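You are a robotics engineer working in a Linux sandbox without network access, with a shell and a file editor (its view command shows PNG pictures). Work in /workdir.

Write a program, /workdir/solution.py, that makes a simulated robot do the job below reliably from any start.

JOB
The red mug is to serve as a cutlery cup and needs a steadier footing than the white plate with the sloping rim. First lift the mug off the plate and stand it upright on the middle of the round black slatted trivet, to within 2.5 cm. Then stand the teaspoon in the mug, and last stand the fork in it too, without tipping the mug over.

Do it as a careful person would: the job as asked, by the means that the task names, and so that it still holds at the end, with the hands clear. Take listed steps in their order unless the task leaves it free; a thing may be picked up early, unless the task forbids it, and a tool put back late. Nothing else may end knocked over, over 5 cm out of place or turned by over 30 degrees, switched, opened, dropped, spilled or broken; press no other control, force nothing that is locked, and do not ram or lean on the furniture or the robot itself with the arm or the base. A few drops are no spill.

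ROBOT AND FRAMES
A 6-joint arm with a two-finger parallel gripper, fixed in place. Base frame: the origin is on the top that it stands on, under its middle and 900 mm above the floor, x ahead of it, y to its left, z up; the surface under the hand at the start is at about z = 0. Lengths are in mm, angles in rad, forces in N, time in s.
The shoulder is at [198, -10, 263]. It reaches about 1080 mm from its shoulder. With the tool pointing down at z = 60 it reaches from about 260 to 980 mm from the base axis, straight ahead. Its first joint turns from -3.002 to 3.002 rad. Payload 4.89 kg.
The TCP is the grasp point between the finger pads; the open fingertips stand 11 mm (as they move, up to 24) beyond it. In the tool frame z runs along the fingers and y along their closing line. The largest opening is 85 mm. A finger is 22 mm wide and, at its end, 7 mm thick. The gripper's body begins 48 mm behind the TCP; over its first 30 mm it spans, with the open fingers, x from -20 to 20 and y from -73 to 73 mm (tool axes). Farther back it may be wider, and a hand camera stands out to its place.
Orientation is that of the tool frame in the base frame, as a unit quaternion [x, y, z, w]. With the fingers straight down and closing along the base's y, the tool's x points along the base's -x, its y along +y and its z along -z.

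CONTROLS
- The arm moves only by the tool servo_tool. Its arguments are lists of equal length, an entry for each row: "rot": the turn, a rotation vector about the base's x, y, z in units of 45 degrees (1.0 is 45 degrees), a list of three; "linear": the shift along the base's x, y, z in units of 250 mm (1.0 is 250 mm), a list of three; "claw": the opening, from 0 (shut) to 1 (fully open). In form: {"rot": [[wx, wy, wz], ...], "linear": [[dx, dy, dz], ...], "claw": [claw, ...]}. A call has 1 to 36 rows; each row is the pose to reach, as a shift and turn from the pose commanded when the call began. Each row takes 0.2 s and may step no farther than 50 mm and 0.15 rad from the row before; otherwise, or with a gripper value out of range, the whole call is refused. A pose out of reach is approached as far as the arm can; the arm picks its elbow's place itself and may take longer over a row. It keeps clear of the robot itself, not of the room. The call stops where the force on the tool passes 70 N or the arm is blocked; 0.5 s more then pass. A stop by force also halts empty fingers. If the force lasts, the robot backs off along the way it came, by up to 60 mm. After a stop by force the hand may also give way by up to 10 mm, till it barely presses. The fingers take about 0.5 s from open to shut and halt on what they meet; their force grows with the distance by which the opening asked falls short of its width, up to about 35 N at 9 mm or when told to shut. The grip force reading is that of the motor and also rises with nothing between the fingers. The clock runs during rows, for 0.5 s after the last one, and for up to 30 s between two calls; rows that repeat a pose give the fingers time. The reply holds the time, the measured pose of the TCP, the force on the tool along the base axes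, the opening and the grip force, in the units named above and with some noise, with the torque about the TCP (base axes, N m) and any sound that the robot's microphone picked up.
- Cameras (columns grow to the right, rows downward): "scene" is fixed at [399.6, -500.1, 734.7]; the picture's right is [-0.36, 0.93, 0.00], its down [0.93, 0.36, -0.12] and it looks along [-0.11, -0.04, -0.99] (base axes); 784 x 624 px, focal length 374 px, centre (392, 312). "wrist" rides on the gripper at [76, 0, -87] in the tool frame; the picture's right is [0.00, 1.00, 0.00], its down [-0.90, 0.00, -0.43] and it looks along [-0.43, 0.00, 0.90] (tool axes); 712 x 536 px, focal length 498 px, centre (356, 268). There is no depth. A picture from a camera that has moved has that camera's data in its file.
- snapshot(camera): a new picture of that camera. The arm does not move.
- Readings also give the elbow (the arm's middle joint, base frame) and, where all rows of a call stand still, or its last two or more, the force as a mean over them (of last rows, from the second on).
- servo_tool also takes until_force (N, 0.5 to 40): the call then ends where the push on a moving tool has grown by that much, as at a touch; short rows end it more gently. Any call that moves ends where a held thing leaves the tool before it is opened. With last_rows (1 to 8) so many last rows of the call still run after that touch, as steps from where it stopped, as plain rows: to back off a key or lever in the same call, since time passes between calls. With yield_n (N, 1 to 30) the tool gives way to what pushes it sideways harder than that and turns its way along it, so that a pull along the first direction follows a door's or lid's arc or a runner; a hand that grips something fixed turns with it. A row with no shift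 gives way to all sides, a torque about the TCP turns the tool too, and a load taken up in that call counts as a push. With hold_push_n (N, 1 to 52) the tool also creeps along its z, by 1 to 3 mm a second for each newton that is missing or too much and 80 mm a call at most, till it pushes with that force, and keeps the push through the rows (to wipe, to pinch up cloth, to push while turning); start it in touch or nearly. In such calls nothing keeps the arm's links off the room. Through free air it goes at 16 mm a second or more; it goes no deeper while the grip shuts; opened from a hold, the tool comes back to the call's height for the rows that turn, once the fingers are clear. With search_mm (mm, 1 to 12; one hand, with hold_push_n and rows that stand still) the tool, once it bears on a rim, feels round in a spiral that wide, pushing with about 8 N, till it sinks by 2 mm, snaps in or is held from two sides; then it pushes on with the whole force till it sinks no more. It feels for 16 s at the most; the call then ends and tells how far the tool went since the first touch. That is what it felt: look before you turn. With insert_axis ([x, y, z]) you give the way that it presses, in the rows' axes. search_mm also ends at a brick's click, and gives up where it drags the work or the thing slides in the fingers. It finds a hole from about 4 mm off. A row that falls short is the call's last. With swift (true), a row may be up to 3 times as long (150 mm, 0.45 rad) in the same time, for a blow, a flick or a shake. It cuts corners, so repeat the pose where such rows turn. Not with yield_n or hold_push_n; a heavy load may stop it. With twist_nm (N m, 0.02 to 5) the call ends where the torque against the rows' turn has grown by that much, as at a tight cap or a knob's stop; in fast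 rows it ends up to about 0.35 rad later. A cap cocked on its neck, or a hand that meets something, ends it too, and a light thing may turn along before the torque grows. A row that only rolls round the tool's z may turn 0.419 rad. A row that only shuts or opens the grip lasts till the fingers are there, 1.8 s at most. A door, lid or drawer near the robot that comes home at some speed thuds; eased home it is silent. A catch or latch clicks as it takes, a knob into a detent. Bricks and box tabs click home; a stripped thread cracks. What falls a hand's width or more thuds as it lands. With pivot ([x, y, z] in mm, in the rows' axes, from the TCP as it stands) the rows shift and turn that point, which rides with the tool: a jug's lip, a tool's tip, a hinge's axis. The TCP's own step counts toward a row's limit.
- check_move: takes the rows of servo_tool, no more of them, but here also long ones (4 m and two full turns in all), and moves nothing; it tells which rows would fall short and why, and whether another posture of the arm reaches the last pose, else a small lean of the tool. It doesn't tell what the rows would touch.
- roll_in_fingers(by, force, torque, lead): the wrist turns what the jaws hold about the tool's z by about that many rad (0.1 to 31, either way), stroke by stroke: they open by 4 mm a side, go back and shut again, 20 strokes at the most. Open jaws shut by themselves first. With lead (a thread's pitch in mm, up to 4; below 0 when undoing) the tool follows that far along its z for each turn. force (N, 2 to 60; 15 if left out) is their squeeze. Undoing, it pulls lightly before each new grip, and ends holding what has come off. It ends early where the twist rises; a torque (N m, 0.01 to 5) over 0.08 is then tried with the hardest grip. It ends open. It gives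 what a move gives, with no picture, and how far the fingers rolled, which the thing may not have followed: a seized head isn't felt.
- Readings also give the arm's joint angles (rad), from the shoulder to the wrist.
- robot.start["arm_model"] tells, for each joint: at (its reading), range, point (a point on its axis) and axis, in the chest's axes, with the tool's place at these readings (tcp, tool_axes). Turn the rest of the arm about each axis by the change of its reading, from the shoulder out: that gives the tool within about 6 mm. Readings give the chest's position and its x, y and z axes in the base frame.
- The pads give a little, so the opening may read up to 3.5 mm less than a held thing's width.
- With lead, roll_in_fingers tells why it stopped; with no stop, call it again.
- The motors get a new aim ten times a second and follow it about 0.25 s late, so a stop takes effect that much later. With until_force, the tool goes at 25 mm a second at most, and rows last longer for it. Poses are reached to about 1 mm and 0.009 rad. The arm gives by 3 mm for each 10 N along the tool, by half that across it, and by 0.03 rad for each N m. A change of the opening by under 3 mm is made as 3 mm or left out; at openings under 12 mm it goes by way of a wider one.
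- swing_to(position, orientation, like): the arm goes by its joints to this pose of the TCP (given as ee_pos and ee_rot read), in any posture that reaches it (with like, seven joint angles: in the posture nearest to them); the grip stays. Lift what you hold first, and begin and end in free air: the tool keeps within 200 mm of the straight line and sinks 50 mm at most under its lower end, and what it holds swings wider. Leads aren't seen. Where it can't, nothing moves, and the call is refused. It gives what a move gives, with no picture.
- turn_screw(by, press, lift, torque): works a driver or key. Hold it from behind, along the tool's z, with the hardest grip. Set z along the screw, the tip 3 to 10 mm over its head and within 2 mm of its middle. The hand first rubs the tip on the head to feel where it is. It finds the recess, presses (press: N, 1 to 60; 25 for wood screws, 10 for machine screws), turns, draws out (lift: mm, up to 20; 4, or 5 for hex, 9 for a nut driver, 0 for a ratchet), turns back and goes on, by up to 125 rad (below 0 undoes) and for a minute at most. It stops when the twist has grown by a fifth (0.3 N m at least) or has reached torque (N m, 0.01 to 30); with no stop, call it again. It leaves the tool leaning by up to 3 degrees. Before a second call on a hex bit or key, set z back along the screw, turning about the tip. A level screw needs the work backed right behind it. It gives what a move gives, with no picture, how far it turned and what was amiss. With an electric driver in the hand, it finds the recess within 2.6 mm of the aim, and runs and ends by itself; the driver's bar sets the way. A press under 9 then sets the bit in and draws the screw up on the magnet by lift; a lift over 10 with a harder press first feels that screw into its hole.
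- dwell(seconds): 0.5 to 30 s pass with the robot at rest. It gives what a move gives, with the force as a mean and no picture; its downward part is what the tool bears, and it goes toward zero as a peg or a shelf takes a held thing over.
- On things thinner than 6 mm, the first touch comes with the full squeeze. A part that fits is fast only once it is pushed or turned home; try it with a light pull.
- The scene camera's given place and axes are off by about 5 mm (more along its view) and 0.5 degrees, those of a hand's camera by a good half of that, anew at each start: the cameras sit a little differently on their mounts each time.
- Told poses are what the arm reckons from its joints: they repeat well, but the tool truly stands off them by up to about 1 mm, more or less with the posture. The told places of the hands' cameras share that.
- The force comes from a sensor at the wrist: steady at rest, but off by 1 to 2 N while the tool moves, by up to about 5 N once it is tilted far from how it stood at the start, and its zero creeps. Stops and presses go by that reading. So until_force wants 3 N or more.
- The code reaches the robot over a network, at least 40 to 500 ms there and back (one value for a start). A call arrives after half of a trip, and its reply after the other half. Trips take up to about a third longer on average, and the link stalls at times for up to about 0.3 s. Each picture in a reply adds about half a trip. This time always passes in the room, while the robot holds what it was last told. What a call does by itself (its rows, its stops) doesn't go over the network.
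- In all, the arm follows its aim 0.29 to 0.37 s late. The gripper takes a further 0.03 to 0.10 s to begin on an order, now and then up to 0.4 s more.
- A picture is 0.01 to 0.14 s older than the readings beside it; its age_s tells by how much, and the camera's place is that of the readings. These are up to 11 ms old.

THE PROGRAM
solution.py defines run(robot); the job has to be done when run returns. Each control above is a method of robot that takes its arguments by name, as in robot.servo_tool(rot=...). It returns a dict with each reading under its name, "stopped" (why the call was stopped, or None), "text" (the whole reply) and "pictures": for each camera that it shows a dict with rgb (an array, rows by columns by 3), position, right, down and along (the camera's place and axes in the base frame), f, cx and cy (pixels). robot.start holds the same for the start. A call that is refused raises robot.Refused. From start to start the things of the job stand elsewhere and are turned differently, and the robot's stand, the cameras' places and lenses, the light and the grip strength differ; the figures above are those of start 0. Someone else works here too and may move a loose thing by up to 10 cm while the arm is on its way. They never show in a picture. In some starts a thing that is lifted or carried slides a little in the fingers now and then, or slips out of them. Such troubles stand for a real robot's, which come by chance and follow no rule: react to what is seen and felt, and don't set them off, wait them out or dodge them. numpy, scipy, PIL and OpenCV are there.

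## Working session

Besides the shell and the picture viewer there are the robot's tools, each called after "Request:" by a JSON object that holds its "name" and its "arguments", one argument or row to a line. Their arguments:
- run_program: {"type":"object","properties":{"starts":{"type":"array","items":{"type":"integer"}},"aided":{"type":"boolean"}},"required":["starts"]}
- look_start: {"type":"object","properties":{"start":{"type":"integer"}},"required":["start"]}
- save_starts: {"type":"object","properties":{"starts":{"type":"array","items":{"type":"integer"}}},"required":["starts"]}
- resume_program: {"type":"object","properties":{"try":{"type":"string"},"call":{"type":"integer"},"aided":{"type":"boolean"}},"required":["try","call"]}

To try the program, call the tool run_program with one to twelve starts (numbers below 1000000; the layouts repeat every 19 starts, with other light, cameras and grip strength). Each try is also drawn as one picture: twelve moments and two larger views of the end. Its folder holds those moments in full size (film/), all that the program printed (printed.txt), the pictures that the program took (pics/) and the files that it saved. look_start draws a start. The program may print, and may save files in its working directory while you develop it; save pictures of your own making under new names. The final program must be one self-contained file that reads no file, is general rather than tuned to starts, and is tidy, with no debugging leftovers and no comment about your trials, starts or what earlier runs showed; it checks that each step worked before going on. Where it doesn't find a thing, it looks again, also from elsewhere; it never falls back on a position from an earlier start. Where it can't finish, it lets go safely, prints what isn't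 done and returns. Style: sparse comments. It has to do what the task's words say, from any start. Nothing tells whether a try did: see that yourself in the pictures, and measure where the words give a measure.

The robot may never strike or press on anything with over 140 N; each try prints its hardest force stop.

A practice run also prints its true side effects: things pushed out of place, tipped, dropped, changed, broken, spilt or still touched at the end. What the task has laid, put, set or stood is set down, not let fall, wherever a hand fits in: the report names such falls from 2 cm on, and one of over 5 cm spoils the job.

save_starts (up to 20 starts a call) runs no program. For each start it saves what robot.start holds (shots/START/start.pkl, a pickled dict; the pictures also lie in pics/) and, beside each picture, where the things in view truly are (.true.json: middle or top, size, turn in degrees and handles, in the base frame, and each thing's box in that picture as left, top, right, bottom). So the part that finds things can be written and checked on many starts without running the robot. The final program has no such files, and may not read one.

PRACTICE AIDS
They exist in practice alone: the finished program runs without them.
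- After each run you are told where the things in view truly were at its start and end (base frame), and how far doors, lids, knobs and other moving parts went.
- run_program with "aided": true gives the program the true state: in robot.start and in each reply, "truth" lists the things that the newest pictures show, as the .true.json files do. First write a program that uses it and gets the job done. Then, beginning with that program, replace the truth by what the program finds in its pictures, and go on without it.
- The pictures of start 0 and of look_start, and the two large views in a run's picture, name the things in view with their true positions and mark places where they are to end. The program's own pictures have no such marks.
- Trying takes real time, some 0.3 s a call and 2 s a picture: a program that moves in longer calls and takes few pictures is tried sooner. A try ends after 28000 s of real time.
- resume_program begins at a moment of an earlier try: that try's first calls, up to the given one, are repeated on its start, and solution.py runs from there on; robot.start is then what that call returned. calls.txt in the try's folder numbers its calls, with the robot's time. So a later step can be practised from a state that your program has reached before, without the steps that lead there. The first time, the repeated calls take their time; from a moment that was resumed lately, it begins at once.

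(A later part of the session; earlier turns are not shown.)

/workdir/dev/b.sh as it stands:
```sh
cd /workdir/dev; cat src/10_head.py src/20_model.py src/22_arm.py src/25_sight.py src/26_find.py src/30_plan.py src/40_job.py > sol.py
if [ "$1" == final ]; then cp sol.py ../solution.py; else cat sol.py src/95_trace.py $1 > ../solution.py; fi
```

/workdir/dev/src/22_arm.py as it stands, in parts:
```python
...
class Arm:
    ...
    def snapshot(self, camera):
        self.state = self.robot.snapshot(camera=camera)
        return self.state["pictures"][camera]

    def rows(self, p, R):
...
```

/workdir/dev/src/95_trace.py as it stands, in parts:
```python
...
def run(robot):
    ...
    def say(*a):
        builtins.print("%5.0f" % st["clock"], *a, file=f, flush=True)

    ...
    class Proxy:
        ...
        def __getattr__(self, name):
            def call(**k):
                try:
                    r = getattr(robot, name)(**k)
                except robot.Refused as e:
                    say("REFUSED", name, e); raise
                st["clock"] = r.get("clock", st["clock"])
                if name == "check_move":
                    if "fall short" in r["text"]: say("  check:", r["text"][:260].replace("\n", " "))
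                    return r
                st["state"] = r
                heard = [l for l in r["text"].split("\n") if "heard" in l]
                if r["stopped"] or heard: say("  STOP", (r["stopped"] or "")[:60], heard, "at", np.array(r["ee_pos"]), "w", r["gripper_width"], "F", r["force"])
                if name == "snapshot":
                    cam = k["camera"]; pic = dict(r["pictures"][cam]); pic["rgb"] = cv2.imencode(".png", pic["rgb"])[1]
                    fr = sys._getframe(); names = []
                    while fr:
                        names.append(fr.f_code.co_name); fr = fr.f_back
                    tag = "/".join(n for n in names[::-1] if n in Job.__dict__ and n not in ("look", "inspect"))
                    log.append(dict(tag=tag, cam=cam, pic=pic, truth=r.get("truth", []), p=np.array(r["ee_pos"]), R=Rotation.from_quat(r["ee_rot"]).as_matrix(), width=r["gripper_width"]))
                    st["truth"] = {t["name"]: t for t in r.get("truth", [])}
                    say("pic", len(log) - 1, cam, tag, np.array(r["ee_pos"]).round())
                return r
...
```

```bash
cd /workdir/dev; cat src/20_model.py src/25_sight.py
```

```text
# ---------------------------------------------------------------- arm and room

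def fingertip(opening):
    """How far the fingertips stand beyond the TCP."""
    return np.interp(opening, [0, 15, 34, 51, 68, 85], [23.8, 23.8, 22.8, 20.4, 16.4, 10.7])


def hand_balls(opening):
    """Balls (x, y, z, radius) in the tool frame: those of the fingers, and of the rest."""
    tip, half = fingertip(opening), opening / 2
    share = opening / FULL_OPENING
    fingers, body = [], [(83, 0, -98, 21), (55, 0, -115, 12), (0, 0, -70, 24)]
    for side, x in itertools.product((-1, 1), (-1, 1)):
        fingers += [(7 * x, side * (half + 4), tip - back, 4.5) for back in (4.5, 15, 26)]
        body += [(6 * x, side * (half + 7), tip - 42, 9),
                 (8 * x, side * (half + 24), tip - 50, 11),
                 (8 * x, side * (56 + 7 * share), -68 - 24 * share, 11),
                 (-40, side * 10, -99 + 10 * x, 17)]
    body += [(0, 0, z, 41) for z in (-112, -150, -195, -242, -270)]
    return np.array(fingers, float), np.array(body, float)


def posture(p, R):
    """The arm's link points for tool poses, with the elbow up and the wrist unflipped."""
    z = R[..., 2]
    w3 = p - TOOL_LINK * z
    reach = np.maximum(apart(w3, SHOULDER), WRIST_OFFSET + 1)
    pan = bearing(w3 - SHOULDER) - np.arcsin(WRIST_OFFSET / reach)
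    out, left = heading(pan), heading(pan + np.pi / 2)
    link = unit(np.cross(z, left))
    w2 = w3 - WRIST_LINK * link
    w1 = w2 - WRIST_OFFSET * left
    span = length(w1 - SHOULDER)
    bend = (UPPER_ARM ** 2 + span ** 2 - FOREARM ** 2) / (2 * UPPER_ARM * span)
    rise = np.arctan2((w1 - SHOULDER)[..., 2], dot(w1 - SHOULDER, out))
    rise = (rise + np.arccos(np.clip(bend, -1, 1)))[..., None]
    elbow = SHOULDER + UPPER_ARM * (out * np.cos(rise) + UP * np.sin(rise))
    roll = np.arctan2(dot(R[..., 1], link), -dot(R[..., 0], link))
    return dict(w1=w1, w2=w2, elbow=elbow, left=left, link=link, span=span, roll=roll,
                aslant=np.abs(dot(z, left)))


def with_roll(p, z, roll):
    """Tool orientations with the given z axis and reading of the last joint."""
    link = posture(p, frame(z, heading(0.3)))["link"]
    return frame(z, -link * np.cos(roll)[..., None] - np.cross(z, link) * np.sin(roll)[..., None])


def to_pedestal(points):
    outside = np.abs(points - PEDESTAL.mean(0)) - np.ptp(PEDESTAL, axis=0) / 2
    return beyond(*np.moveaxis(outside, -1, 0))


def surface(name, thing, off):
    """The height of a round thing at a distance from its middle."""
    return np.interp(off, *PLATE_SECTION) if name == "plate" else thing.top[2]


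class Room:
    """What is known to stand on the counter, and how far the counter and the room are known to reach."""

    def __init__(self, start, camera):
        self.things = {}
        self.on_counter = np.vstack([grid(*PEDESTAL.T).T, start])
        self.in_air = np.vstack([camera, start + circle(70, 12)])

    def counter(self):
        """Points whose hull lies on the counter."""
        points = [self.on_counter]
        for thing in self.things.values():
            points.append(thing.top + circle(thing.radius, 24) if isinstance(thing, Round) else thing.ends())
        return np.vstack(points)

    def overhang(self, points, radii):
        # Walls are flat, so whatever lies between places in the room is in the room too.
        return (outside_hull(np.vstack([self.counter(), self.in_air]), points) + radii).max(-1)

    def ground(self, points, margin=0.0):
        height = np.zeros(points.shape[:-1])
        for name in ("plate", "trivet"):
            if name in self.things:
                thing = self.things[name]
                off = apart(points, thing.top)
                height = np.where(off < thing.radius + margin, surface(name, thing, off), height)
        return height

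    def gap(self, points, radii, skip=()):
        """Least distance from balls to the things on the counter and to the pedestal."""
        gap = to_pedestal(points)
        for name, thing in self.things.items():
            if name in skip:
                continue
            if isinstance(thing, Piece):
                stations = thing.spine(np.linspace(-1, 1, 7) * thing.half_length)
                widths = thing.half_width(np.linspace(-5 / 6, 5 / 6, 6) * thing.half_length)
                for a, b, width in zip(stations, stations[1:], widths):
                    gap = np.minimum(gap, to_segment(points, a, b) - width)
                continue
            off = apart(points, thing.top)
            above = points[..., 2] - surface(name, thing, off)
            if thing.handle is None:
                gap = np.minimum(gap, beyond(off - thing.radius, above))
            else:
                ear = thing.top + heading(thing.handle) * (MUG_HANDLE - 18)
                gap = np.minimum(gap, beyond(np.abs(off - MUG_R + MUG_WALL / 2) - MUG_WALL / 2, above))
                gap = np.minimum(gap, beyond(apart(points, ear) - 18, above + 6))
        return (gap - radii).min(-1)

    def assess(self, p, R, opening, load=None, skip=()):
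        """Margins of tool poses: to the arm itself, of the fingers, body and load, to the walls."""
        fingers, body = hand_balls(opening)
        arm = posture(p, R)
        w1, left = arm["w1"], arm["left"]
        hand = place(body[:, :3], p, R)
        links = np.stack([arm["w2"], arm["w2"] - 25 * arm["link"], arm["w2"] + 25 * left,
                          w1, w1 - 20 * left, w1 + 60 * left,
                          *(w1 + t * (arm["elbow"] - w1) for t in (0.2, 0.4, 0.6))], -2)
        points = np.concatenate([hand, links], -2)
        radii = np.r_[body[:, 3], np.full(links.shape[-2], 43.0)]
        shoulder = SHOULDER + UPPER_OFFSET * left
        outer = slice(len(body) + 3)
        own = np.min([
            (to_segment(points, shoulder, arm["elbow"] + UPPER_OFFSET * left) - radii)[..., outer].min(-1) - 78,
            (to_segment(points, SHOULDER, shoulder + 20 * left) - radii)[..., outer].min(-1) - 84,
            (to_segment(hand, w1, arm["elbow"]) - body[:, 3]).min(-1) - 60,
            (to_segment(points, at_height(SHOULDER, 0), SHOULDER) - radii).min(-1) - 98,
            (apart(points, MAST) - radii).min(-1) - 41,
            (to_pedestal(points) - radii).min(-1) - 5,
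            arm["span"] - 152, 800 - arm["span"],
            150 * (ROLL_LIMIT - np.abs(arm["roll"])), 300 * (0.92 - arm["aslant"])], 0)
        tips = place(fingers[:, :3], p, R)
        margins = dict(own=own, roll=arm["roll"], fingers=self.gap(tips, fingers[:, 3], skip),
                       body=np.minimum(self.gap(points, radii, skip), (points[..., 2] - radii).min(-1)),
                       overhang=self.overhang(points, radii), load=np.full(own.shape, 99.0),
                       low=(tips[..., 2] - fingers[:, 3]).min(-1))
        if load is not None:
            held = place(load[:, :3], p, R)
            margins["load"] = self.gap(held, load[:, 3], skip)
            margins["low"] = np.minimum(margins["low"], (held[..., 2] - load[:, 3]).min(-1))
            margins["overhang"] = np.maximum(margins["overhang"], self.overhang(held, load[:, 3]))
        return margins


# ---------------------------------------------------------------- pictures

def blurred(image, sigma):
    return cv2.GaussianBlur(image, (0, 0), sigma) if sigma > 0.3 else image


def brightness(rgb):
    return np.log(rgb.mean(-1) + 20)


def redness(rgb):
    return (rgb[..., 0] - rgb[..., 1]) / (rgb[..., 0] + rgb[..., 1] + 10)


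def edge_field(rgb):
    """The doubled angle of each pixel's edge as a vector; soft edges such as shadows count little."""
    fine, coarse = (np.dstack([cv2.Scharr(blurred(brightness(rgb), sigma), cv2.CV_32F, dx, 1 - dx, scale=1 / 32)
                               for dx in (1, 0)]) for sigma in (0.8, 2.5))
    slope = length(fine)
    normal = fine / (slope[..., None] + 1e-9)
    sharp = np.maximum(slope - np.abs(dot(coarse, normal)) - 1.5 * np.median(slope), 0)
    return -doubled(normal) * (sharp / (sharp + 0.01))[..., None]


def doubled(direction):
    x, y = direction[..., 0], direction[..., 1]
    return np.stack([x * x - y * y, 2 * x * y], -1)


def climb(score, guess, steps, rounds=3):
    """Maximise a batch-wise score on ever finer grids round the guess; returns place and score."""
    offsets = grid(*[(0, -1, 1, -2, 2)] * len(steps)).T * steps
    for _ in range(rounds):
        for _ in range(3):
            values = score(guess + offsets)
            best = np.argmax(values)
            guess = guess + offsets[best]
            if best == 0:
                break
        offsets = offsets / 2.5
    return guess, float(values[best])


def peaks(scores, count, spacing):
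    """Row and column of the highest entries that lie at least spacing apart."""
    scores = scores.astype(np.float32)
    for _ in range(count):
        row, column = np.unravel_index(np.argmax(scores), scores.shape)
        if scores[row, column] <= 0:
            return
        yield row, column
        cv2.circle(scores, (int(column), int(row)), spacing, 0, -1)


def best_of(fits):
    return max(fits, key=lambda fit: fit[1], default=(None, 0.0))


def mean_seen(values, seen, least=0.5):
    """The mean over what shows, marked down where less than a given share does."""
    return (values * seen).sum(-1) / np.maximum(seen.sum(-1), least * seen.shape[-1])


def spread(chart, offsets, weights, step):
    """For each cell of a chart, the weighted sum of its values at these offsets."""
    cells = np.round(offsets[:, :2] / step).astype(int)
    size = np.abs(cells).max()
    kernel = np.zeros((2 * size + 1, 2 * size + 1), np.float32)
    np.add.at(kernel, (cells[:, 1] + size, cells[:, 0] + size), weights)
    return cv2.filter2D(chart, -1, kernel, borderType=cv2.BORDER_CONSTANT)


class View:
    """A picture with its camera; clear is zero where something known hides the counter."""

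    def __init__(self, picture):
        self.rgb = picture["rgb"].astype(np.float32)
        self.eye = np.array(picture["position"], float)
        self.axes = np.array([picture[key] for key in ("right", "down", "along")], float)
        self.focal, self.centre = picture["f"], np.array([picture["cx"], picture["cy"]]) - 0.5
        self.clear = np.zeros(self.rgb.shape[:2], np.float32)
        self.clear[3:-3, 3:-3] = 1

    @cached_property
    def edges(self):
        return edge_field(self.rgb)

    def pixels(self, points):
        local = (points - self.eye) @ self.axes.T
        return self.centre + self.focal * local[..., :2] / np.maximum(local[..., 2:], 1)

    def on_level(self, pixel, z):
        ray = self.axes[2] + ((np.asarray(pixel) - self.centre) / self.focal) @ self.axes[:2]
        return self.eye + ray * (z - self.eye[2]) / min(ray[2], -0.05)

    def scale(self, point):
        """Pixels to the mm at a point."""
        return self.focal / max((point - self.eye) @ self.axes[2], 60)

    def hide(self, blocks):
        """Mask convex bodies, each given by its corners."""
        for corners in blocks:
            ahead = corners[(corners - self.eye) @ self.axes[2] > 10]
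            if len(ahead) > 2:
                cv2.fillConvexPoly(self.clear, cv2.convexHull(self.pixels(ahead).astype(np.int32)), 0)

    def sample(self, image, points):
        pixels = self.pixels(points).astype(np.float32)
        values = cv2.remap(image, pixels.reshape(-1, pixels.shape[-2], 2), None, cv2.INTER_LINEAR)
        return values.reshape(pixels.shape[:-1] + image.shape[2:])

    def shows(self, points):
        return self.sample(self.clear, points)

    def contrast(self, image, high, low, full, least=0.5):
        """How surely (up to 1) an image is higher at some points than at their partners."""
        steps = self.sample(image, high) - self.sample(image, low)
        return mean_seen(np.tanh(steps / full), self.shows(high) * self.shows(low), least)

    def alignment(self, edges, starts, ends, least=0.5):
        """How well (up to 1) an edge field follows these strokes."""
        middles = (starts + ends) / 2
        along = doubled(unit(self.pixels(ends) - self.pixels(starts)))
        return mean_seen(dot(self.sample(edges, middles), along), self.shows(middles), least)

    def chart(self, near, reach, step):
        """The picture laid flat on the level of a point, round it: places, colours and clear parts."""
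        x, y = np.meshgrid(*[np.arange(-reach, reach, step)] * 2)
        points = near + np.dstack([x, y, 0 * x])
        clear = self.shows(points) > 0.99
        window = (ndimage.find_objects(clear.astype(int)) or [np.s_[:, :]])[0]
        rgb = blurred(self.rgb, 0.4 * step * self.scale(near))
        return points[window], self.sample(rgb, points[window]), clear[window].astype(np.float32)

    def patches(self, mask, z, least, most):
        """Middles, on a level, of a mask's patches of that many square mm, and whether each shows whole."""
        mask = cv2.morphologyEx((mask * self.clear).astype(np.uint8), cv2.MORPH_CLOSE, np.ones((5, 5)))
        _, labels, stats, _ = cv2.connectedComponentsWithStats(mask)
        for label in 1 + np.argsort(-stats[1:, 4]):
            left, top, width, height, area = stats[label]
            middle = self.on_level([left + width / 2, top + height / 2], z)
            if least < area / self.scale(middle) ** 2 < most and apart(middle, SHOULDER) < 1100:
                yield middle, self.clear[ndimage.binary_dilation(labels == label, iterations=2)].all()


def finger_blocks(p, R, opening):
    tip, half = fingertip(opening), opening / 2
    pad = grid((-14, 13), (half - 1.5, half + 10), (tip + 2, tip - 40)).T
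    finger = grid((-11, 11), (half + 5, half + 19), (tip - 8, tip - 42)).T
    links = np.vstack([grid((-22, 22), (half + 1, half + 38), [tip - 35]).T, grid((-22, 22), (10, 80), [-62]).T])
    return [place(block * [1, side, 1], p, R) for block in (pad, finger, links) for side in (-1, 1)]


def arm_blocks(p, R):
    arm = posture(p, R)
    aside = UPPER_OFFSET * arm["left"]
    links = [(at_height(SHOULDER, 0), SHOULDER, 85), (SHOULDER, SHOULDER + 1.2 * aside, 80),
             (SHOULDER + aside, arm["elbow"] + aside, 75), (arm["elbow"] + aside, arm["elbow"], 75),
             (arm["elbow"], arm["w1"], 55), (arm["w1"] - 30 * arm["left"], arm["w2"] + 30 * arm["left"], 58),
             (arm["w2"] - 30 * arm["link"], p - TOOL_LINK * R[:, 2], 58),
             (p - (TOOL_LINK + 30) * R[:, 2], p - 110 * R[:, 2], 55),
             (at_height(MAST, 60), at_height(MAST, 900), 45)]
    ball = unit(grid(*[(-1, 0, 1)] * 3).T)
    hand = grid((-24, 24), (-78, 78), (-110, 25)).T, grid((-55, 108), (-28, 28), (-130, -75)).T
    return [np.vstack([a + r * ball, b + r * ball]) for a, b, r in links] + [place(block, p, R) for block in hand]


def mug_blocks(mug):
    body = np.vstack([mug.top + circle(MUG_R + 3, 24) - depth * UP for depth in (-2, MUG_H)])
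    ear = grid((MUG_R, MUG_HANDLE + 3), (-12, 12), (-8, -80)).T
    return [body, place(ear, mug.top, frame(UP, heading(mug.handle)))]


def camera_offset(view, p, R):
    """How far the hand camera sits off its told place (tool axes), by the outline of the open pads."""
    tip, half = fingertip(FULL_OPENING) - 0.5, FULL_OPENING / 2
    strokes = [((9.5, half + 1.5, tip), (9.5, half + 6.5, tip), (0.5, 0, 0.5)),
               ((7, half, tip), (-9, half, tip), (0, -0.5, 0.2)),
               ((-12, half, tip - 4), (-12, half, tip - 22), (-0.3, -0.4, 0))]
    edge = np.vstack([np.linspace(a, b, 10) for a, b, _ in strokes])
    outward = np.repeat([away for _, _, away in strokes], 10, axis=0)
    edge, outward = (np.vstack([part, part * [1, -1, 1]]) for part in (edge, outward))
    light = blurred(brightness(view.rgb), 1.0)

    def score(offsets):
        return view.contrast(light, *(place(edge - offsets[:, None] + way * outward, p, R) for way in (1, -1)), 0.8)

    trials = grid(*[np.arange(-7, 7.1, 0.7)] * 3).T
    return climb(score, trials[np.argmax(score(trials))], [0.3] * 3)
```

```bash
cd /workdir/dev; cat src/26_find.py src/30_plan.py; cat ev.py seq.py; ls ../runs | tail
```

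```text
# ---------------------------------------------------------------- finding things; fits are (thing, score)

def spot_mug(view):
    rgb = blurred(view.rgb, 0.7)
    red = (redness(rgb) > 0.4) & (rgb[..., 0] > 50)
    return [at_height(middle, MUG_H + 10) for middle, _ in view.patches(red, 65, 120, 20000)]


def fit_mug(view, top):
    """Fit the line between the mug's white rim and its red wall."""
    red, scale = np.clip(redness(view.rgb), 0.05, 0.5), view.scale(top)
    for band, step in ((3.0, 1.5), (max(0.6, 1 / scale), 0.4)):
        image = blurred(red, 0.35 * band * scale)
        ways = frame(top - view.eye, heading(0.0)).T * [[1], [1], [length(top - view.eye) / 75]]

        def score(shifts):
            tops = (top + shifts @ ways)[:, None]
            return view.contrast(image, tops + circle(MUG_GLAZE + band), tops + circle(MUG_GLAZE - band), 0.12, 0.25)

        shift, quality = climb(score, np.zeros(3), [step] * 3)
        top = top + shift @ ways
    return Round(top, MUG_R, handle_bearing(view, top)), quality


def handle_bearing(view, top):
    ways = np.radians(np.arange(0, 360, 2.0))
    out, side = heading(ways)[:, None], heading(ways + np.pi / 2)[:, None]
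    arch = top + out * np.array([50, 57, 63, 68, 71])[:, None] - UP * np.array([15, 17, 21, 28, 38])[:, None]
    red = np.clip(redness(view.rgb), 0.25, 0.45)
    score = sum(view.contrast(red, arch + 3 * sign * side, arch + 12 * sign * side, 0.2, 1) for sign in (1, -1))
    return ways[np.argmax(ndimage.gaussian_filter1d(score, 1.5, mode="wrap"))]


def find_mug(view, near, reach=160):
    step = 1.5
    points, rgb, clear = view.chart(near, reach, step)
    red = cv2.dilate(np.clip(redness(rgb), 0.1, 0.35) - 0.1, np.ones((3, 3))) * clear
    rings = np.vstack([circle(MUG_R + beside, 120) for beside in (1, -1, -7, -12)])
    scores = spread(red, rings, np.repeat([1, 1, -1, -1], 120), step)
    return best_of(fit_mug(view, points[cell]) for cell in peaks(scores, 3, 8))


def find_trivet(view, near, reach=160):
    """The trivet shows as a black ring with light all round it."""
    step, near = 3.0, at_height(near, TRIVET_H - 3)
    points, rgb, clear = view.chart(near, reach, step)
    black = np.clip(3 - rgb.mean(-1) / np.percentile(view.rgb.mean(-1), 85) / 0.15, 0, 1) * clear
    rings = np.vstack([circle(TRIVET_R + beside, 180) for beside in (-4, 12)])
    scores = spread(black, rings, np.repeat([1, -1], 180), step)

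    def fit(guess):
        light = blurred(brightness(view.rgb), 1.2 * view.scale(guess))

        def score(places):
            tops = np.c_[places, np.full(len(places), near[2])][:, None]
            return view.contrast(light, tops + circle(TRIVET_R + 4), tops + circle(TRIVET_R - 3), 0.5, 0.45)

        xy, quality = climb(score, guess[:2], (2, 2), 2)
        return Round(at_height(xy, TRIVET_H), TRIVET_R), quality

    return best_of(fit(points[cell]) for cell in peaks(scores, 3, 8))


def find_plate(view, near):
    edges = blurred(view.edges, 1.2 * view.scale(at_height(near, PLATE_H)))
    rim = circle(PLATE_R, 90)

    def score(places):
        tops = np.c_[places, np.full(len(places), PLATE_H)][:, None]
        return view.alignment(edges, tops + rim, tops + np.roll(rim, 1, 0))

    trials = near[:2] + grid(*[np.arange(-60, 61, 2)] * 2).T
    xy, quality = climb(score, trials[np.argmax(score(trials))], (0.7, 0.7), 1)
    return Round(at_height(xy, PLATE_H), PLATE_R), quality


def find_egg_cups(view):
    red, green, blue = np.moveaxis(blurred(view.rgb, 0.7), -1, 0)
    mask = (blue > 1.15 * red + 2) & (blue > 1.05 * green)
    return [Round(at_height(middle, EGG_CUP_H), EGG_CUP_R + 8)
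            for middle, whole in view.patches(mask, EGG_CUP_H / 2, 250, 5000) if whole]


@cache
def outline(name):
    """In a piece's frame: strokes (starts, ends) along its handle's and its head's edges, and blank points round it."""
    side = PROFILES[name]
    half = side[-1, 0]
    if name == "fork":
        tine = own_spine(name, [54, 70, 80, 90, half]) + [0, 3.4, 0]
        lines = [np.vstack([side[0] * [1, 0, 1], side]), tine]
    else:
        hollow = np.array([(28.5, 0, 8), (30, 5, 8), (35, 8.5, 8), (45, 10.5, 8), (55, 9, 8), (66, 4, 8)])
        lines = [np.vstack([side[0] * [1, 0, 1], side, side[-1] * [1, 0, 1]]), hollow]
    for i, corners in enumerate(lines):
        run = np.r_[0, np.cumsum(length(np.diff(corners, axis=0)))]
        lines[i] = np.stack([np.interp(np.linspace(0, run[-1], int(run[-1] / 3)), run, part) for part in corners.T], -1)
    lines += [points * [1, -1, 1] for points in lines]
    starts, ends = np.vstack([points[:-1] for points in lines]), np.vstack([points[1:] for points in lines])
    head = starts[:, 0] > HEAD_START
    s = np.linspace(-half, half, 20)
    beside = [own_spine(name, s) + np.outer(np.interp(s, *side[:, :2].T) + gap, [0, sign, 0])
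              for gap in (5, 14) for sign in (1, -1)]
    in_line = [own_spine(name, sign * (half + np.arange(6, 30, 4))) + [0, y, 0] for sign in (1, -1) for y in (-4, 0, 4)]
    return (starts[~head], ends[~head]), (starts[head], ends[head]), np.vstack(beside + in_line)


def fit_piece(view, name, pose, guess, steps, tidiness=0.8):
    """Fit a piece's outline; pose turns columns of parameters into origins and axes."""
    *parts, blank = outline(name)

    def rate(trials, edges, busy):
        origins, axes = pose(*trials.T)
        handle, head = (view.alignment(edges, place(starts, origins, axes), place(ends, origins, axes), 0.4)
                        for starts, ends in parts)
        around = place(blank, origins, axes)
        clutter = mean_seen(view.sample(busy, around), view.shows(around))
        broadside = 1 - dot(axes[..., 1], unit(origins - view.eye)) ** 4
        return broadside * np.sqrt(np.maximum(handle, 0.01) * np.maximum(head, 0.01)) - tidiness * clutter

    scale = view.scale(pose(*np.array([guess]).T)[0][0])
    for blur, stride, rounds in ((1.2, 1.5, 1), (0.5, 0.5, 2)):
        edges = blurred(view.edges, blur * scale)
        busy = length(edges)
        guess, quality = climb(lambda trials: rate(trials, edges, busy), guess, stride * np.array(steps), rounds)
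    origins, axes = pose(*guess[:, None])
    return Piece(name, origins[0], axes[0]), quality


def fit_lying(view, name, ground, middle, yaw, rolls=(0, np.pi)):
    fits = [fit_piece(view, name, partial(lying, name, ground), np.r_[middle[:2], yaw, roll], (1, 1, 0.016, 0.07))
            for roll in rolls]
    return max(fits, key=lambda fit: fit[1] + 0.02 * fit[0].axes[2, 2])


def spot_piece(view, name, near, reach, count):
    """Likely places and bearings of a lying piece, from matching its outline all over a chart."""
    step = 2.0
    points, rgb, clear = view.chart(at_height(near, 8), reach, step / 2)
    edges = edge_field(rgb) * cv2.erode(clear, np.ones((5, 5)))[..., None]
    edges, points = blurred(edges, 1.8)[::2, ::2], points[::2, ::2]
    layers = [np.ascontiguousarray(layer) for layer in (edges[..., 0], edges[..., 1], length(edges))]
    *parts, blank = outline(name)
    starts, ends = (np.vstack(points) for points in zip(*parts))
    weights = np.concatenate([np.full(len(part[0]), 0.5 / len(part[0])) for part in parts])
    yaws = np.radians(np.arange(0, 360, 4))
    scores = []
    for R in frame(UP, heading(yaws)):
        middles, along = (starts + ends) @ R.T / 2, doubled(unit((ends - starts) @ R[:2].T))
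        scores.append(spread(layers[0], middles, along[:, 0] * weights, step)
                      + spread(layers[1], middles, along[:, 1] * weights, step)
                      - spread(layers[2], blank @ R.T, 0.8 / len(blank), step))
    turned = yaws[np.argmax(scores, 0)]
    return [(points[cell], turned[cell]) for cell in peaks(np.max(scores, 0), count, 10)]


def find_standing(view, name, mug, ends=(1, -1)):
    """A piece that stands in the mug, with one of the given ends down."""
    edges = blurred(view.edges, 1.2 * view.scale(mug.top))
    trials = grid(np.radians(np.arange(0, 360, 4)), np.radians(np.arange(110, 251, 10)), (20, 28), (0, np.pi)).T
    trials[:, 1] += trials[:, 0]
    fits = []
    for end in ends:
        pose = partial(standing, name, end, mug)
        origins, axes = pose(*trials.T)
        rough = np.minimum(*(view.alignment(edges, place(starts, origins, axes), place(stops, origins, axes))
                             for starts, stops in outline(name)[:2]))
        for guess in trials[np.argsort(-rough)[:3]]:
            fits.append(fit_piece(view, name, pose, guess, (0.02, 0.05, 1.5, 0.1), tidiness=0.2))
    return best_of(fits)


# ---------------------------------------------------------------- plans

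MUG_GRIP, MUG_HOVER, MUG_LIFT = 20.0, 72.0, 38.0
PIECE_HOVER = 75.0
# Where a piece may be held: the end that is to go down (1: head), the place along it, and a cost.
HOLDS = {"teaspoon": ((1, -36, 0), (1, -27, 0), (1, -20, 0), (-1, 12, 1.5), (-1, 47, 6)),
         "fork": ((-1, 6, 0), (1, -20, 2), (1, -40, 2), (1, -72, 4), (-1, 48, 5))}


@dataclass
class Grasp:
    """The tool's pose at a grasp, the way out from it and the opening to come in with."""
    p: np.ndarray
    R: np.ndarray
    way_out: np.ndarray
    opening: float


@dataclass
class Hold(Grasp):
    """A grasp of a piece: the end to go down, how deep the pads take it, and its pose in the tool."""
    end: int
    bite: float
    piece: Piece
    cost: float


@dataclass
class Stand:
    """How a held piece goes into the mug: the tool's places over it and in it, and its turn."""
    over: np.ndarray
    inside: np.ndarray
    R: np.ndarray
    cost: float


def plan_views(arm, target, distance, tried):
    """Tool poses from which the hand camera sees a point from that distance, away from tried places."""
    way, slope, spin = grid(np.radians(np.arange(0, 360, 30)), (0.05, 0.25, 0.45, 0.65), np.radians(np.arange(0, 360, 30)))
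    sight = -UP * np.cos(slope)[:, None] - heading(way) * np.sin(slope)[:, None]
    R = frame(sight, heading(spin)) @ rolled(np.array([0, 1, 0]), CAMERA_PITCH - 0.08)
    eye = target - distance * sight
    p = eye - R @ CAMERA_IN_TOOL
    margins = arm.room.assess(p, R, FULL_OPENING, arm.load)
    cost = hazard(margins, 30, 30, 30) + lack(margins["low"], 120) + 3 * lack(-slope, -0.25) + 0.5 * slope
    cost += 0.2 * np.abs(margins["roll"] - posture(arm.p, arm.R)["roll"]) + 0.002 * length(p - arm.p)
    cost += 0.5 * np.arccos(-R[:, 2, 2]) + sum(0.04 * lack(length(eye - old), 90) for old in tried)
    cost += 0.1 * lack(to_pedestal(target + np.linspace(0, 1, 30)[:, None] * (eye - target)[:, None]).min(-1), 30)
    return [(p[i], R[i]) for i in ranked(cost, R, 8)]


def plan_mug_grips(room):
    """Grips across the mug, clear of its handle, each with the tool's turn for setting it down."""
    mug = room.things["mug"]
    side, skew, tilt, turn = grid((0, np.pi), np.radians([0, -20, 20, -40, 40]), np.radians([0, -12, 12, -24, 24]),
                                  np.radians([0, -30, 30, -60, 60]))
    R0 = frame(-UP, heading(mug.handle + side + skew)) @ rolled(np.array([0, 1, 0]), tilt)
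    R1 = rolled(UP, turn) @ R0
    p0, p1 = (np.tile(top - MUG_GRIP * UP, (len(R0), 1)) for top in (mug.top, room.things["trivet"].top + MUG_H * UP))
    start, hover, end = (room.assess(p, R, FULL_OPENING, skip=("mug",))
                         for p, R in ((p0, R0), (p0 - MUG_HOVER * R0[..., 2], R0), (p1, R1)))
    cost = np.abs(skew) + 0.7 * np.abs(turn) + 6 * np.abs(tilt) + 0.3 * (np.abs(start["roll"]) + np.abs(end["roll"]))
    cost += np.maximum(hazard(start), hazard(hover)) + hazard(end) + RULED_OUT * (np.abs(start["roll"] - end["roll"]) > 2.5)
    return [(Grasp(p0[i], R0[i], -R0[i, :, 2], FULL_OPENING), R1[i]) for i in ranked(cost, R0, 12)]


def mug_balls(mug):
    """Balls that outline the mug's foot and handle."""
    foot = mug.top + circle(MUG_R - 5, 12) - (MUG_H - 5) * UP
    ear = mug.top + heading(mug.handle) * (MUG_HANDLE - 8) - np.array([[35], [60]]) * UP
    return np.vstack([foot, ear]), np.r_[np.full(12, 5.0), 9, 9]


def plan_holds(room, piece):
    """Grasps of a lying piece, the best first. The hand leans towards the end that stays up."""
    tilt, roll, side, slant = grid(np.radians([0, 10, 20, 28, 36, 44, 52]), np.radians([0, -10, 10, -20, 20, -30, 30]),
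                                   (1, -1), (0, 1))
    along = unit(piece.axes[:, 0] * [1, 1, 0])
    down = -UP * np.cos(roll)[:, None] + np.cross(UP, along) * np.sin(roll)[:, None]
    holds = []
    for (end, station, penalty), play in itertools.product(HOLDS[piece.name], (18, 10)):
        opening = 2 * piece.half_width(station + np.arange(-12, 13)).max() + play
        z = down * np.cos(tilt)[:, None] + end * along * np.sin(tilt)[:, None]
        R = frame(z, -side[:, None] * end * along)
        # The piece crosses the pads just inside their lower corners, and these just clear the ground.
        target = piece.spine(station) - (side * np.interp(tilt, [0, 0.2, 0.8], [0, 2, 7]))[:, None] * R[..., 0]
        corners = grid((-11, 11), np.array([-1, 0, 1]) * (opening / 2 + 7), [fingertip(0)]).T
        bite = np.full(len(z), 12.0)
        for _ in range(3):
            tips = place(corners, target - (fingertip(0) - bite)[:, None] * z, R)
            bite -= lack((tips[..., 2] - room.ground(tips, 3)).min(-1), 1.0) / -z[:, 2]
        p = target - (fingertip(0) - bite)[:, None] * z
        way_out = np.where(slant[:, None] > 0, -z, UP)
        cost = penalty + 0.25 * (18 - play) + 0.15 * lack(bite, 6) ** 2 + RULED_OUT * (bite < -0.5)
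        cost += 0.05 * lack(-np.abs(np.degrees(tilt) - 24), -4) + 6 * np.abs(roll) + 0.3 * (side < 0) + 0.05 * slant
        cost += np.max([hazard(room.assess(p + rise * way_out, R, width, skip=(piece.name,)))
                        for rise, width in ((0, opening), (25, opening), (PIECE_HOVER, FULL_OPENING))], 0)
        holds += [Hold(p[i], R[i], way_out[i], opening, end, bite[i], piece.seen_from(p[i], R[i]), cost[i])
                  for i in np.flatnonzero(cost < RULED_OUT)]
    if not holds:
        return []
    return [holds[i] for i in ranked(np.array([hold.cost for hold in holds]), np.array([hold.R for hold in holds]), 24)]


def plan_stands(room, hold):
    """Ways to stand the held piece in the mug, leaning nearly as it will rest, the best first."""
    mug, piece = room.things["mug"], hold.piece
    tip = piece.spine(hold.end * piece.half_length)
    shaft = unit(tip - piece.spine(hold.end * (piece.half_length - 95)))
    way, lean, aside, lift = grid(np.radians(np.arange(0, 360, 15)), np.radians([12, 20, 27]), (-15, 0, 15), (3, 9))
    lower = -UP * np.cos(lean)[:, None] + heading(way) * np.sin(lean)[:, None]
    R = frame(lower, heading(way)) @ frame(shaft, -UP).T
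    beside = mug.top + heading(way + np.pi / 2) * aside[:, None]
    foot = beside + heading(way) * (0.5 * MUG_DEPTH * np.tan(lean))[:, None] - UP * (MUG_DEPTH - lift)[:, None]
    inside, over = foot - R @ tip, beside + 22 * UP - R @ tip
    cost = 0.05 * (27 - np.degrees(lean)) + 0.06 * lift + 0.02 * np.abs(aside)
    cost += 0.03 * lack(-np.degrees(np.arccos(-R[:, 2, 2])), -45)
    assess = partial(room.assess, R=R, skip=(piece.name, "trivet"))
    margins = [assess(inside - back * R[..., 2], opening=hold.opening - 6) for back in (0, 45)]
    for share in np.linspace(0, 1, 5):
        m = assess(over + share * (inside - over), opening=hold.opening - 18, load=piece.balls())
        # Brushing past what is in the mug already is allowed, at a price.
        margins.append(dict(m, load=np.maximum(m["load"], 0)))
    cost += np.max([hazard(m, fingers=7, body=12, load=8) for m in margins], 0)
    return [Stand(over[i], inside[i], R[i], cost[i]) for i in ranked(cost, R, 14)]


import sol as S,numpy as np,cv2,time,sys
from data import *
from mont import mont
from scipy.spatial.transform import Rotation as Rot
np.set_printoptions(precision=1,suppress=True,linewidth=160)
def toolpose(pic):
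    A=np.array([pic['right'],pic['down'],pic['along']],float)
    s,c=0.4305,0.9026
    R=A.T@np.array([[0,1,0],[-c,0,-s],[-s,0,c]])
    U,_,V=np.linalg.svd(R); R=U@V
    return np.array(pic['position'])-R@np.array([75.7,0,-86.4]),R
def wview(e,off=np.zeros(3),mask=True):
    v=S.View(e['pic']); p,R=toolpose(e['pic'])
    v.eye=v.eye+R@off
    if mask:
        v.hide(S.finger_blocks(p,R,e['width'])+[S.grid(*(S.PEDESTAL+[[-6],[6]]).T).T])
    return v
def mugtop(T):
    m=T['mug']; return S.at_height(np.array(m['centre'])-18.5*S.heading(np.radians(m['yaw'])),m['foot_top_z'][1])
_c={}
def calib(L):
    r=L[0]['run']
    if r not in _c:
        e=[e for e in L if e['cam']=='wrist' and e['width']>84][0]
        _c[r]=S.camera_offset(wview(e,mask=False),*toolpose(e['pic']))[0]
    return _c[r]
import pickle
from layouts import truth,things
def sview(pic,p,R):
    v=S.View(pic)
    v.hide(S.arm_blocks(p,R)+[S.grid(*(S.PEDESTAL+[[-6],[6]]).T).T])
    return v
def start(s):
    st=pickle.load(open(f'../shots/{s}/start.pkl','rb'))
    p=np.array(st['ee_pos']);R=Rot.from_quat(st['ee_rot']).as_matrix()
    return st,p,R
def show(v,label=''):
    im=(v.rgb*(0.55+0.45*v.clear[...,None])).astype(np.uint8)[:,:,::-1].copy()
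    cv2.putText(im,label,(5,22),0,0.7,(0,255,0),2); return im
def dots(im,v,P,col=(0,255,0)):
    for u in v.pixels(P): cv2.circle(im,(int(round(u[0]*4)),int(round(u[1]*4))),4,col,-1,cv2.LINE_AA,2)
def drawpiece(im,v,pc,col=(0,255,0)):
    for a,b in S.outline(pc.name)[:2]: dots(im,v,S.place((a+b)/2,pc.origin,pc.axes),col)
flat=lambda P:0*P[...,0]

wrap=lambda a:(a+np.pi)%(2*np.pi)-np.pi
def perr(pc,t):
    if not t or t['tilt']>25: return np.full(3,999.)
    y=np.radians(t['yaw']); return np.r_[((pc.origin-t['centre'])@S.frame(S.UP,S.heading(y)))[:2],np.degrees(wrap(S.bearing(pc.axes[:,0])-y))]
def crop(v,pc,label,half=190):
    im=show(v); drawpiece(im,v,pc); h,w=im.shape[:2]; u=np.clip(v.pixels(pc.origin),[half,half],[w-half,h-half]).astype(int)
    im=im[u[1]-half:u[1]+half,u[0]-half:u[0]+half].copy(); cv2.putText(im,label,(5,22),0,0.6,(255,0,0),2); return im
import sys,cv2
from data import *
from mont import mont
run=sys.argv[1]; pat=sys.argv[2]; cols=int(sys.argv[3]); sc=float(sys.argv[4])
ims=[]
for r in runs(run) if '_' not in run else [run]:
  for i,e in enumerate(load(r)):
    if e['cam']=='wrist' and re.fullmatch(pat,e['tag']):
        im=e['pic']['rgb'][:,:,::-1].copy(); cv2.putText(im,f"{r} {i} {e['tag']}",(5,25),0,0.9,(0,255,0),2); ims.append(im)
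mont(ims,cols,'a.png',sc); print(len(ims))
008_start18
008_start2
008_start5
008_start6
008_start8
008_start9
009_start10
010_start10
011_start18
011_start5
```

```bash
cd /workdir/dev; python - <<'E'
import re
p='src/22_arm.py'; s=open(p).read()
s=s.replace('''        self.state = self.robot.snapshot(camera=camera)
        return self.state["pictures"][camera]
''','''        return self.robot.snapshot(camera=camera)["pictures"][camera]
''')
open(p,'w').write(s)
p='src/95_trace.py'; s=open(p).read()
a=s.index('                st["state"] = r\n'); b=s.index('                if name == "snapshot":')
s=s[:a]+'''                if name != "snapshot":
                    st["state"] = r
                    heard = [l for l in r["text"].split("\\n") if "heard" in l]
                    if r["stopped"] or heard: say("  STOP", (r["stopped"] or "")[:60], heard, "at", np.array(r["ee_pos"]), "w", r["gripper_width"], "F", r["force"])
                q = st["state"]
'''+s[b:]
s=s.replace('p=np.array(r["ee_pos"]), R=Rotation.from_quat(r["ee_rot"]).as_matrix(), width=r["gripper_width"]','p=np.array(q["ee_pos"]), R=Rotation.from_quat(q["ee_rot"]).as_matrix(), width=q["gripper_width"]')
s=s.replace('tag, np.array(r["ee_pos"]).round())','tag, np.array(q["ee_pos"]).round())')
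open(p,'w').write(s)
E
./b.sh; cat data.py
```

```text
import pickle,glob,cv2,numpy as np,re
def load(run):
    L=pickle.load(open(f'/workdir/runs/{run}/log.pkl','rb'))
    for e in L:
        if e['pic']['rgb'].ndim<3: e['pic']['rgb']=cv2.imdecode(e['pic']['rgb'],1)
        e['T']={t['name']:t for t in e['truth']}; e['run']=run
    return L
def runs(pat='00[68]'): return sorted(p.split('/')[-2] for p in glob.glob(f'/workdir/runs/{pat}_start*/log.pkl'))
```

Request:
{"name": "run_program", "arguments": {
  "starts": [18,5],
  "aided": true
}}

```text
start 18: the program ran to its end; ended at 979 s after 614 calls; force stops 0; side effects: pressed on wally+ with the arm or base; picture: runs/012_start18/film.png
truly, at the start (base frame, mm): mug middle [42.0, -484.0, 54.0], turned 90.0 degrees; trivet middle [298.0, -616.0, 9.0], turned 89.0 degrees; teaspoon middle [265.0, -291.0, 7.0], turned -125.0 degrees; fork middle [50.0, -269.0, 11.0], turned -15.0 degrees; dinner plate middle [20.0, -482.0, 13.0], turned 90.0 degrees; egg cup middle [-100.0, -262.0, 31.0], turned 90.0 degrees
truly, at the end (base frame, mm): mug middle [296.0, -598.0, 66.0], turned 90.0 degrees; trivet middle [298.0, -616.0, 9.0], turned 89.0 degrees; teaspoon middle [295.0, -622.0, 84.0], turned -91.0 degrees; clean mug top [296.0, -616.0, 25.0], turned 90.0 degrees; fork middle [36.0, -290.0, 9.0], turned -26.0 degrees
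Setback: stopped in row 6: the held thing left the tool; the commanded pose is now the measured one.
Setback: stopped in row 21: the arm was blocked (forearm on something outside); the commanded pose is now the measured one.
Setback: stopped in row 13: the arm was blocked (forearm on something outside); the commanded pose is now the measured one.
Setback: stopped in row 13: the arm was blocked (forearm on something outside); the commanded pose is now the measured one.
Setback: stopped in row 13: the arm was blocked (forearm on something outside); the commanded pose is now the measured one.
Setback: stopped in row 13: the arm was blocked (forearm on something outside); the commanded pose is now the measured one.
Setback: stopped in row 13: the arm was blocked (forearm on something outside); the commanded pose is now the measured one.
Not done: stand the fork in the mug.

start 5: the program ran to its end; ended at 141 s after 91 calls; force stops 0; side effects: none; picture: runs/012_start5/film.png
truly, at the start (base frame, mm): mug middle [611.0, -202.0, 54.0], turned -180.0 degrees; trivet middle [684.0, 93.0, 9.0], turned -138.0 degrees; teaspoon middle [395.0, 145.0, 7.0], turned -115.0 degrees; clean mug top [629.0, -202.0, 13.0], turned -180.0 degrees; fork middle [382.0, -59.0, 11.0], turned 62.0 degrees
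truly, at the end (base frame, mm): mug middle [664.0, 89.0, 66.0], turned 180.0 degrees; trivet middle [684.0, 93.0, 9.0], turned -138.0 degrees; teaspoon middle [689.0, 101.0, 85.0], turned -120.0 degrees; fork middle [690.0, 103.0, 110.0], turned 60.0 degrees; dinner plate middle [663.0, -180.0, 13.0], turned 180.0 degrees
Done. The mug stands 5 mm from the trivet's middle, with the teaspoon and the fork in it.
```

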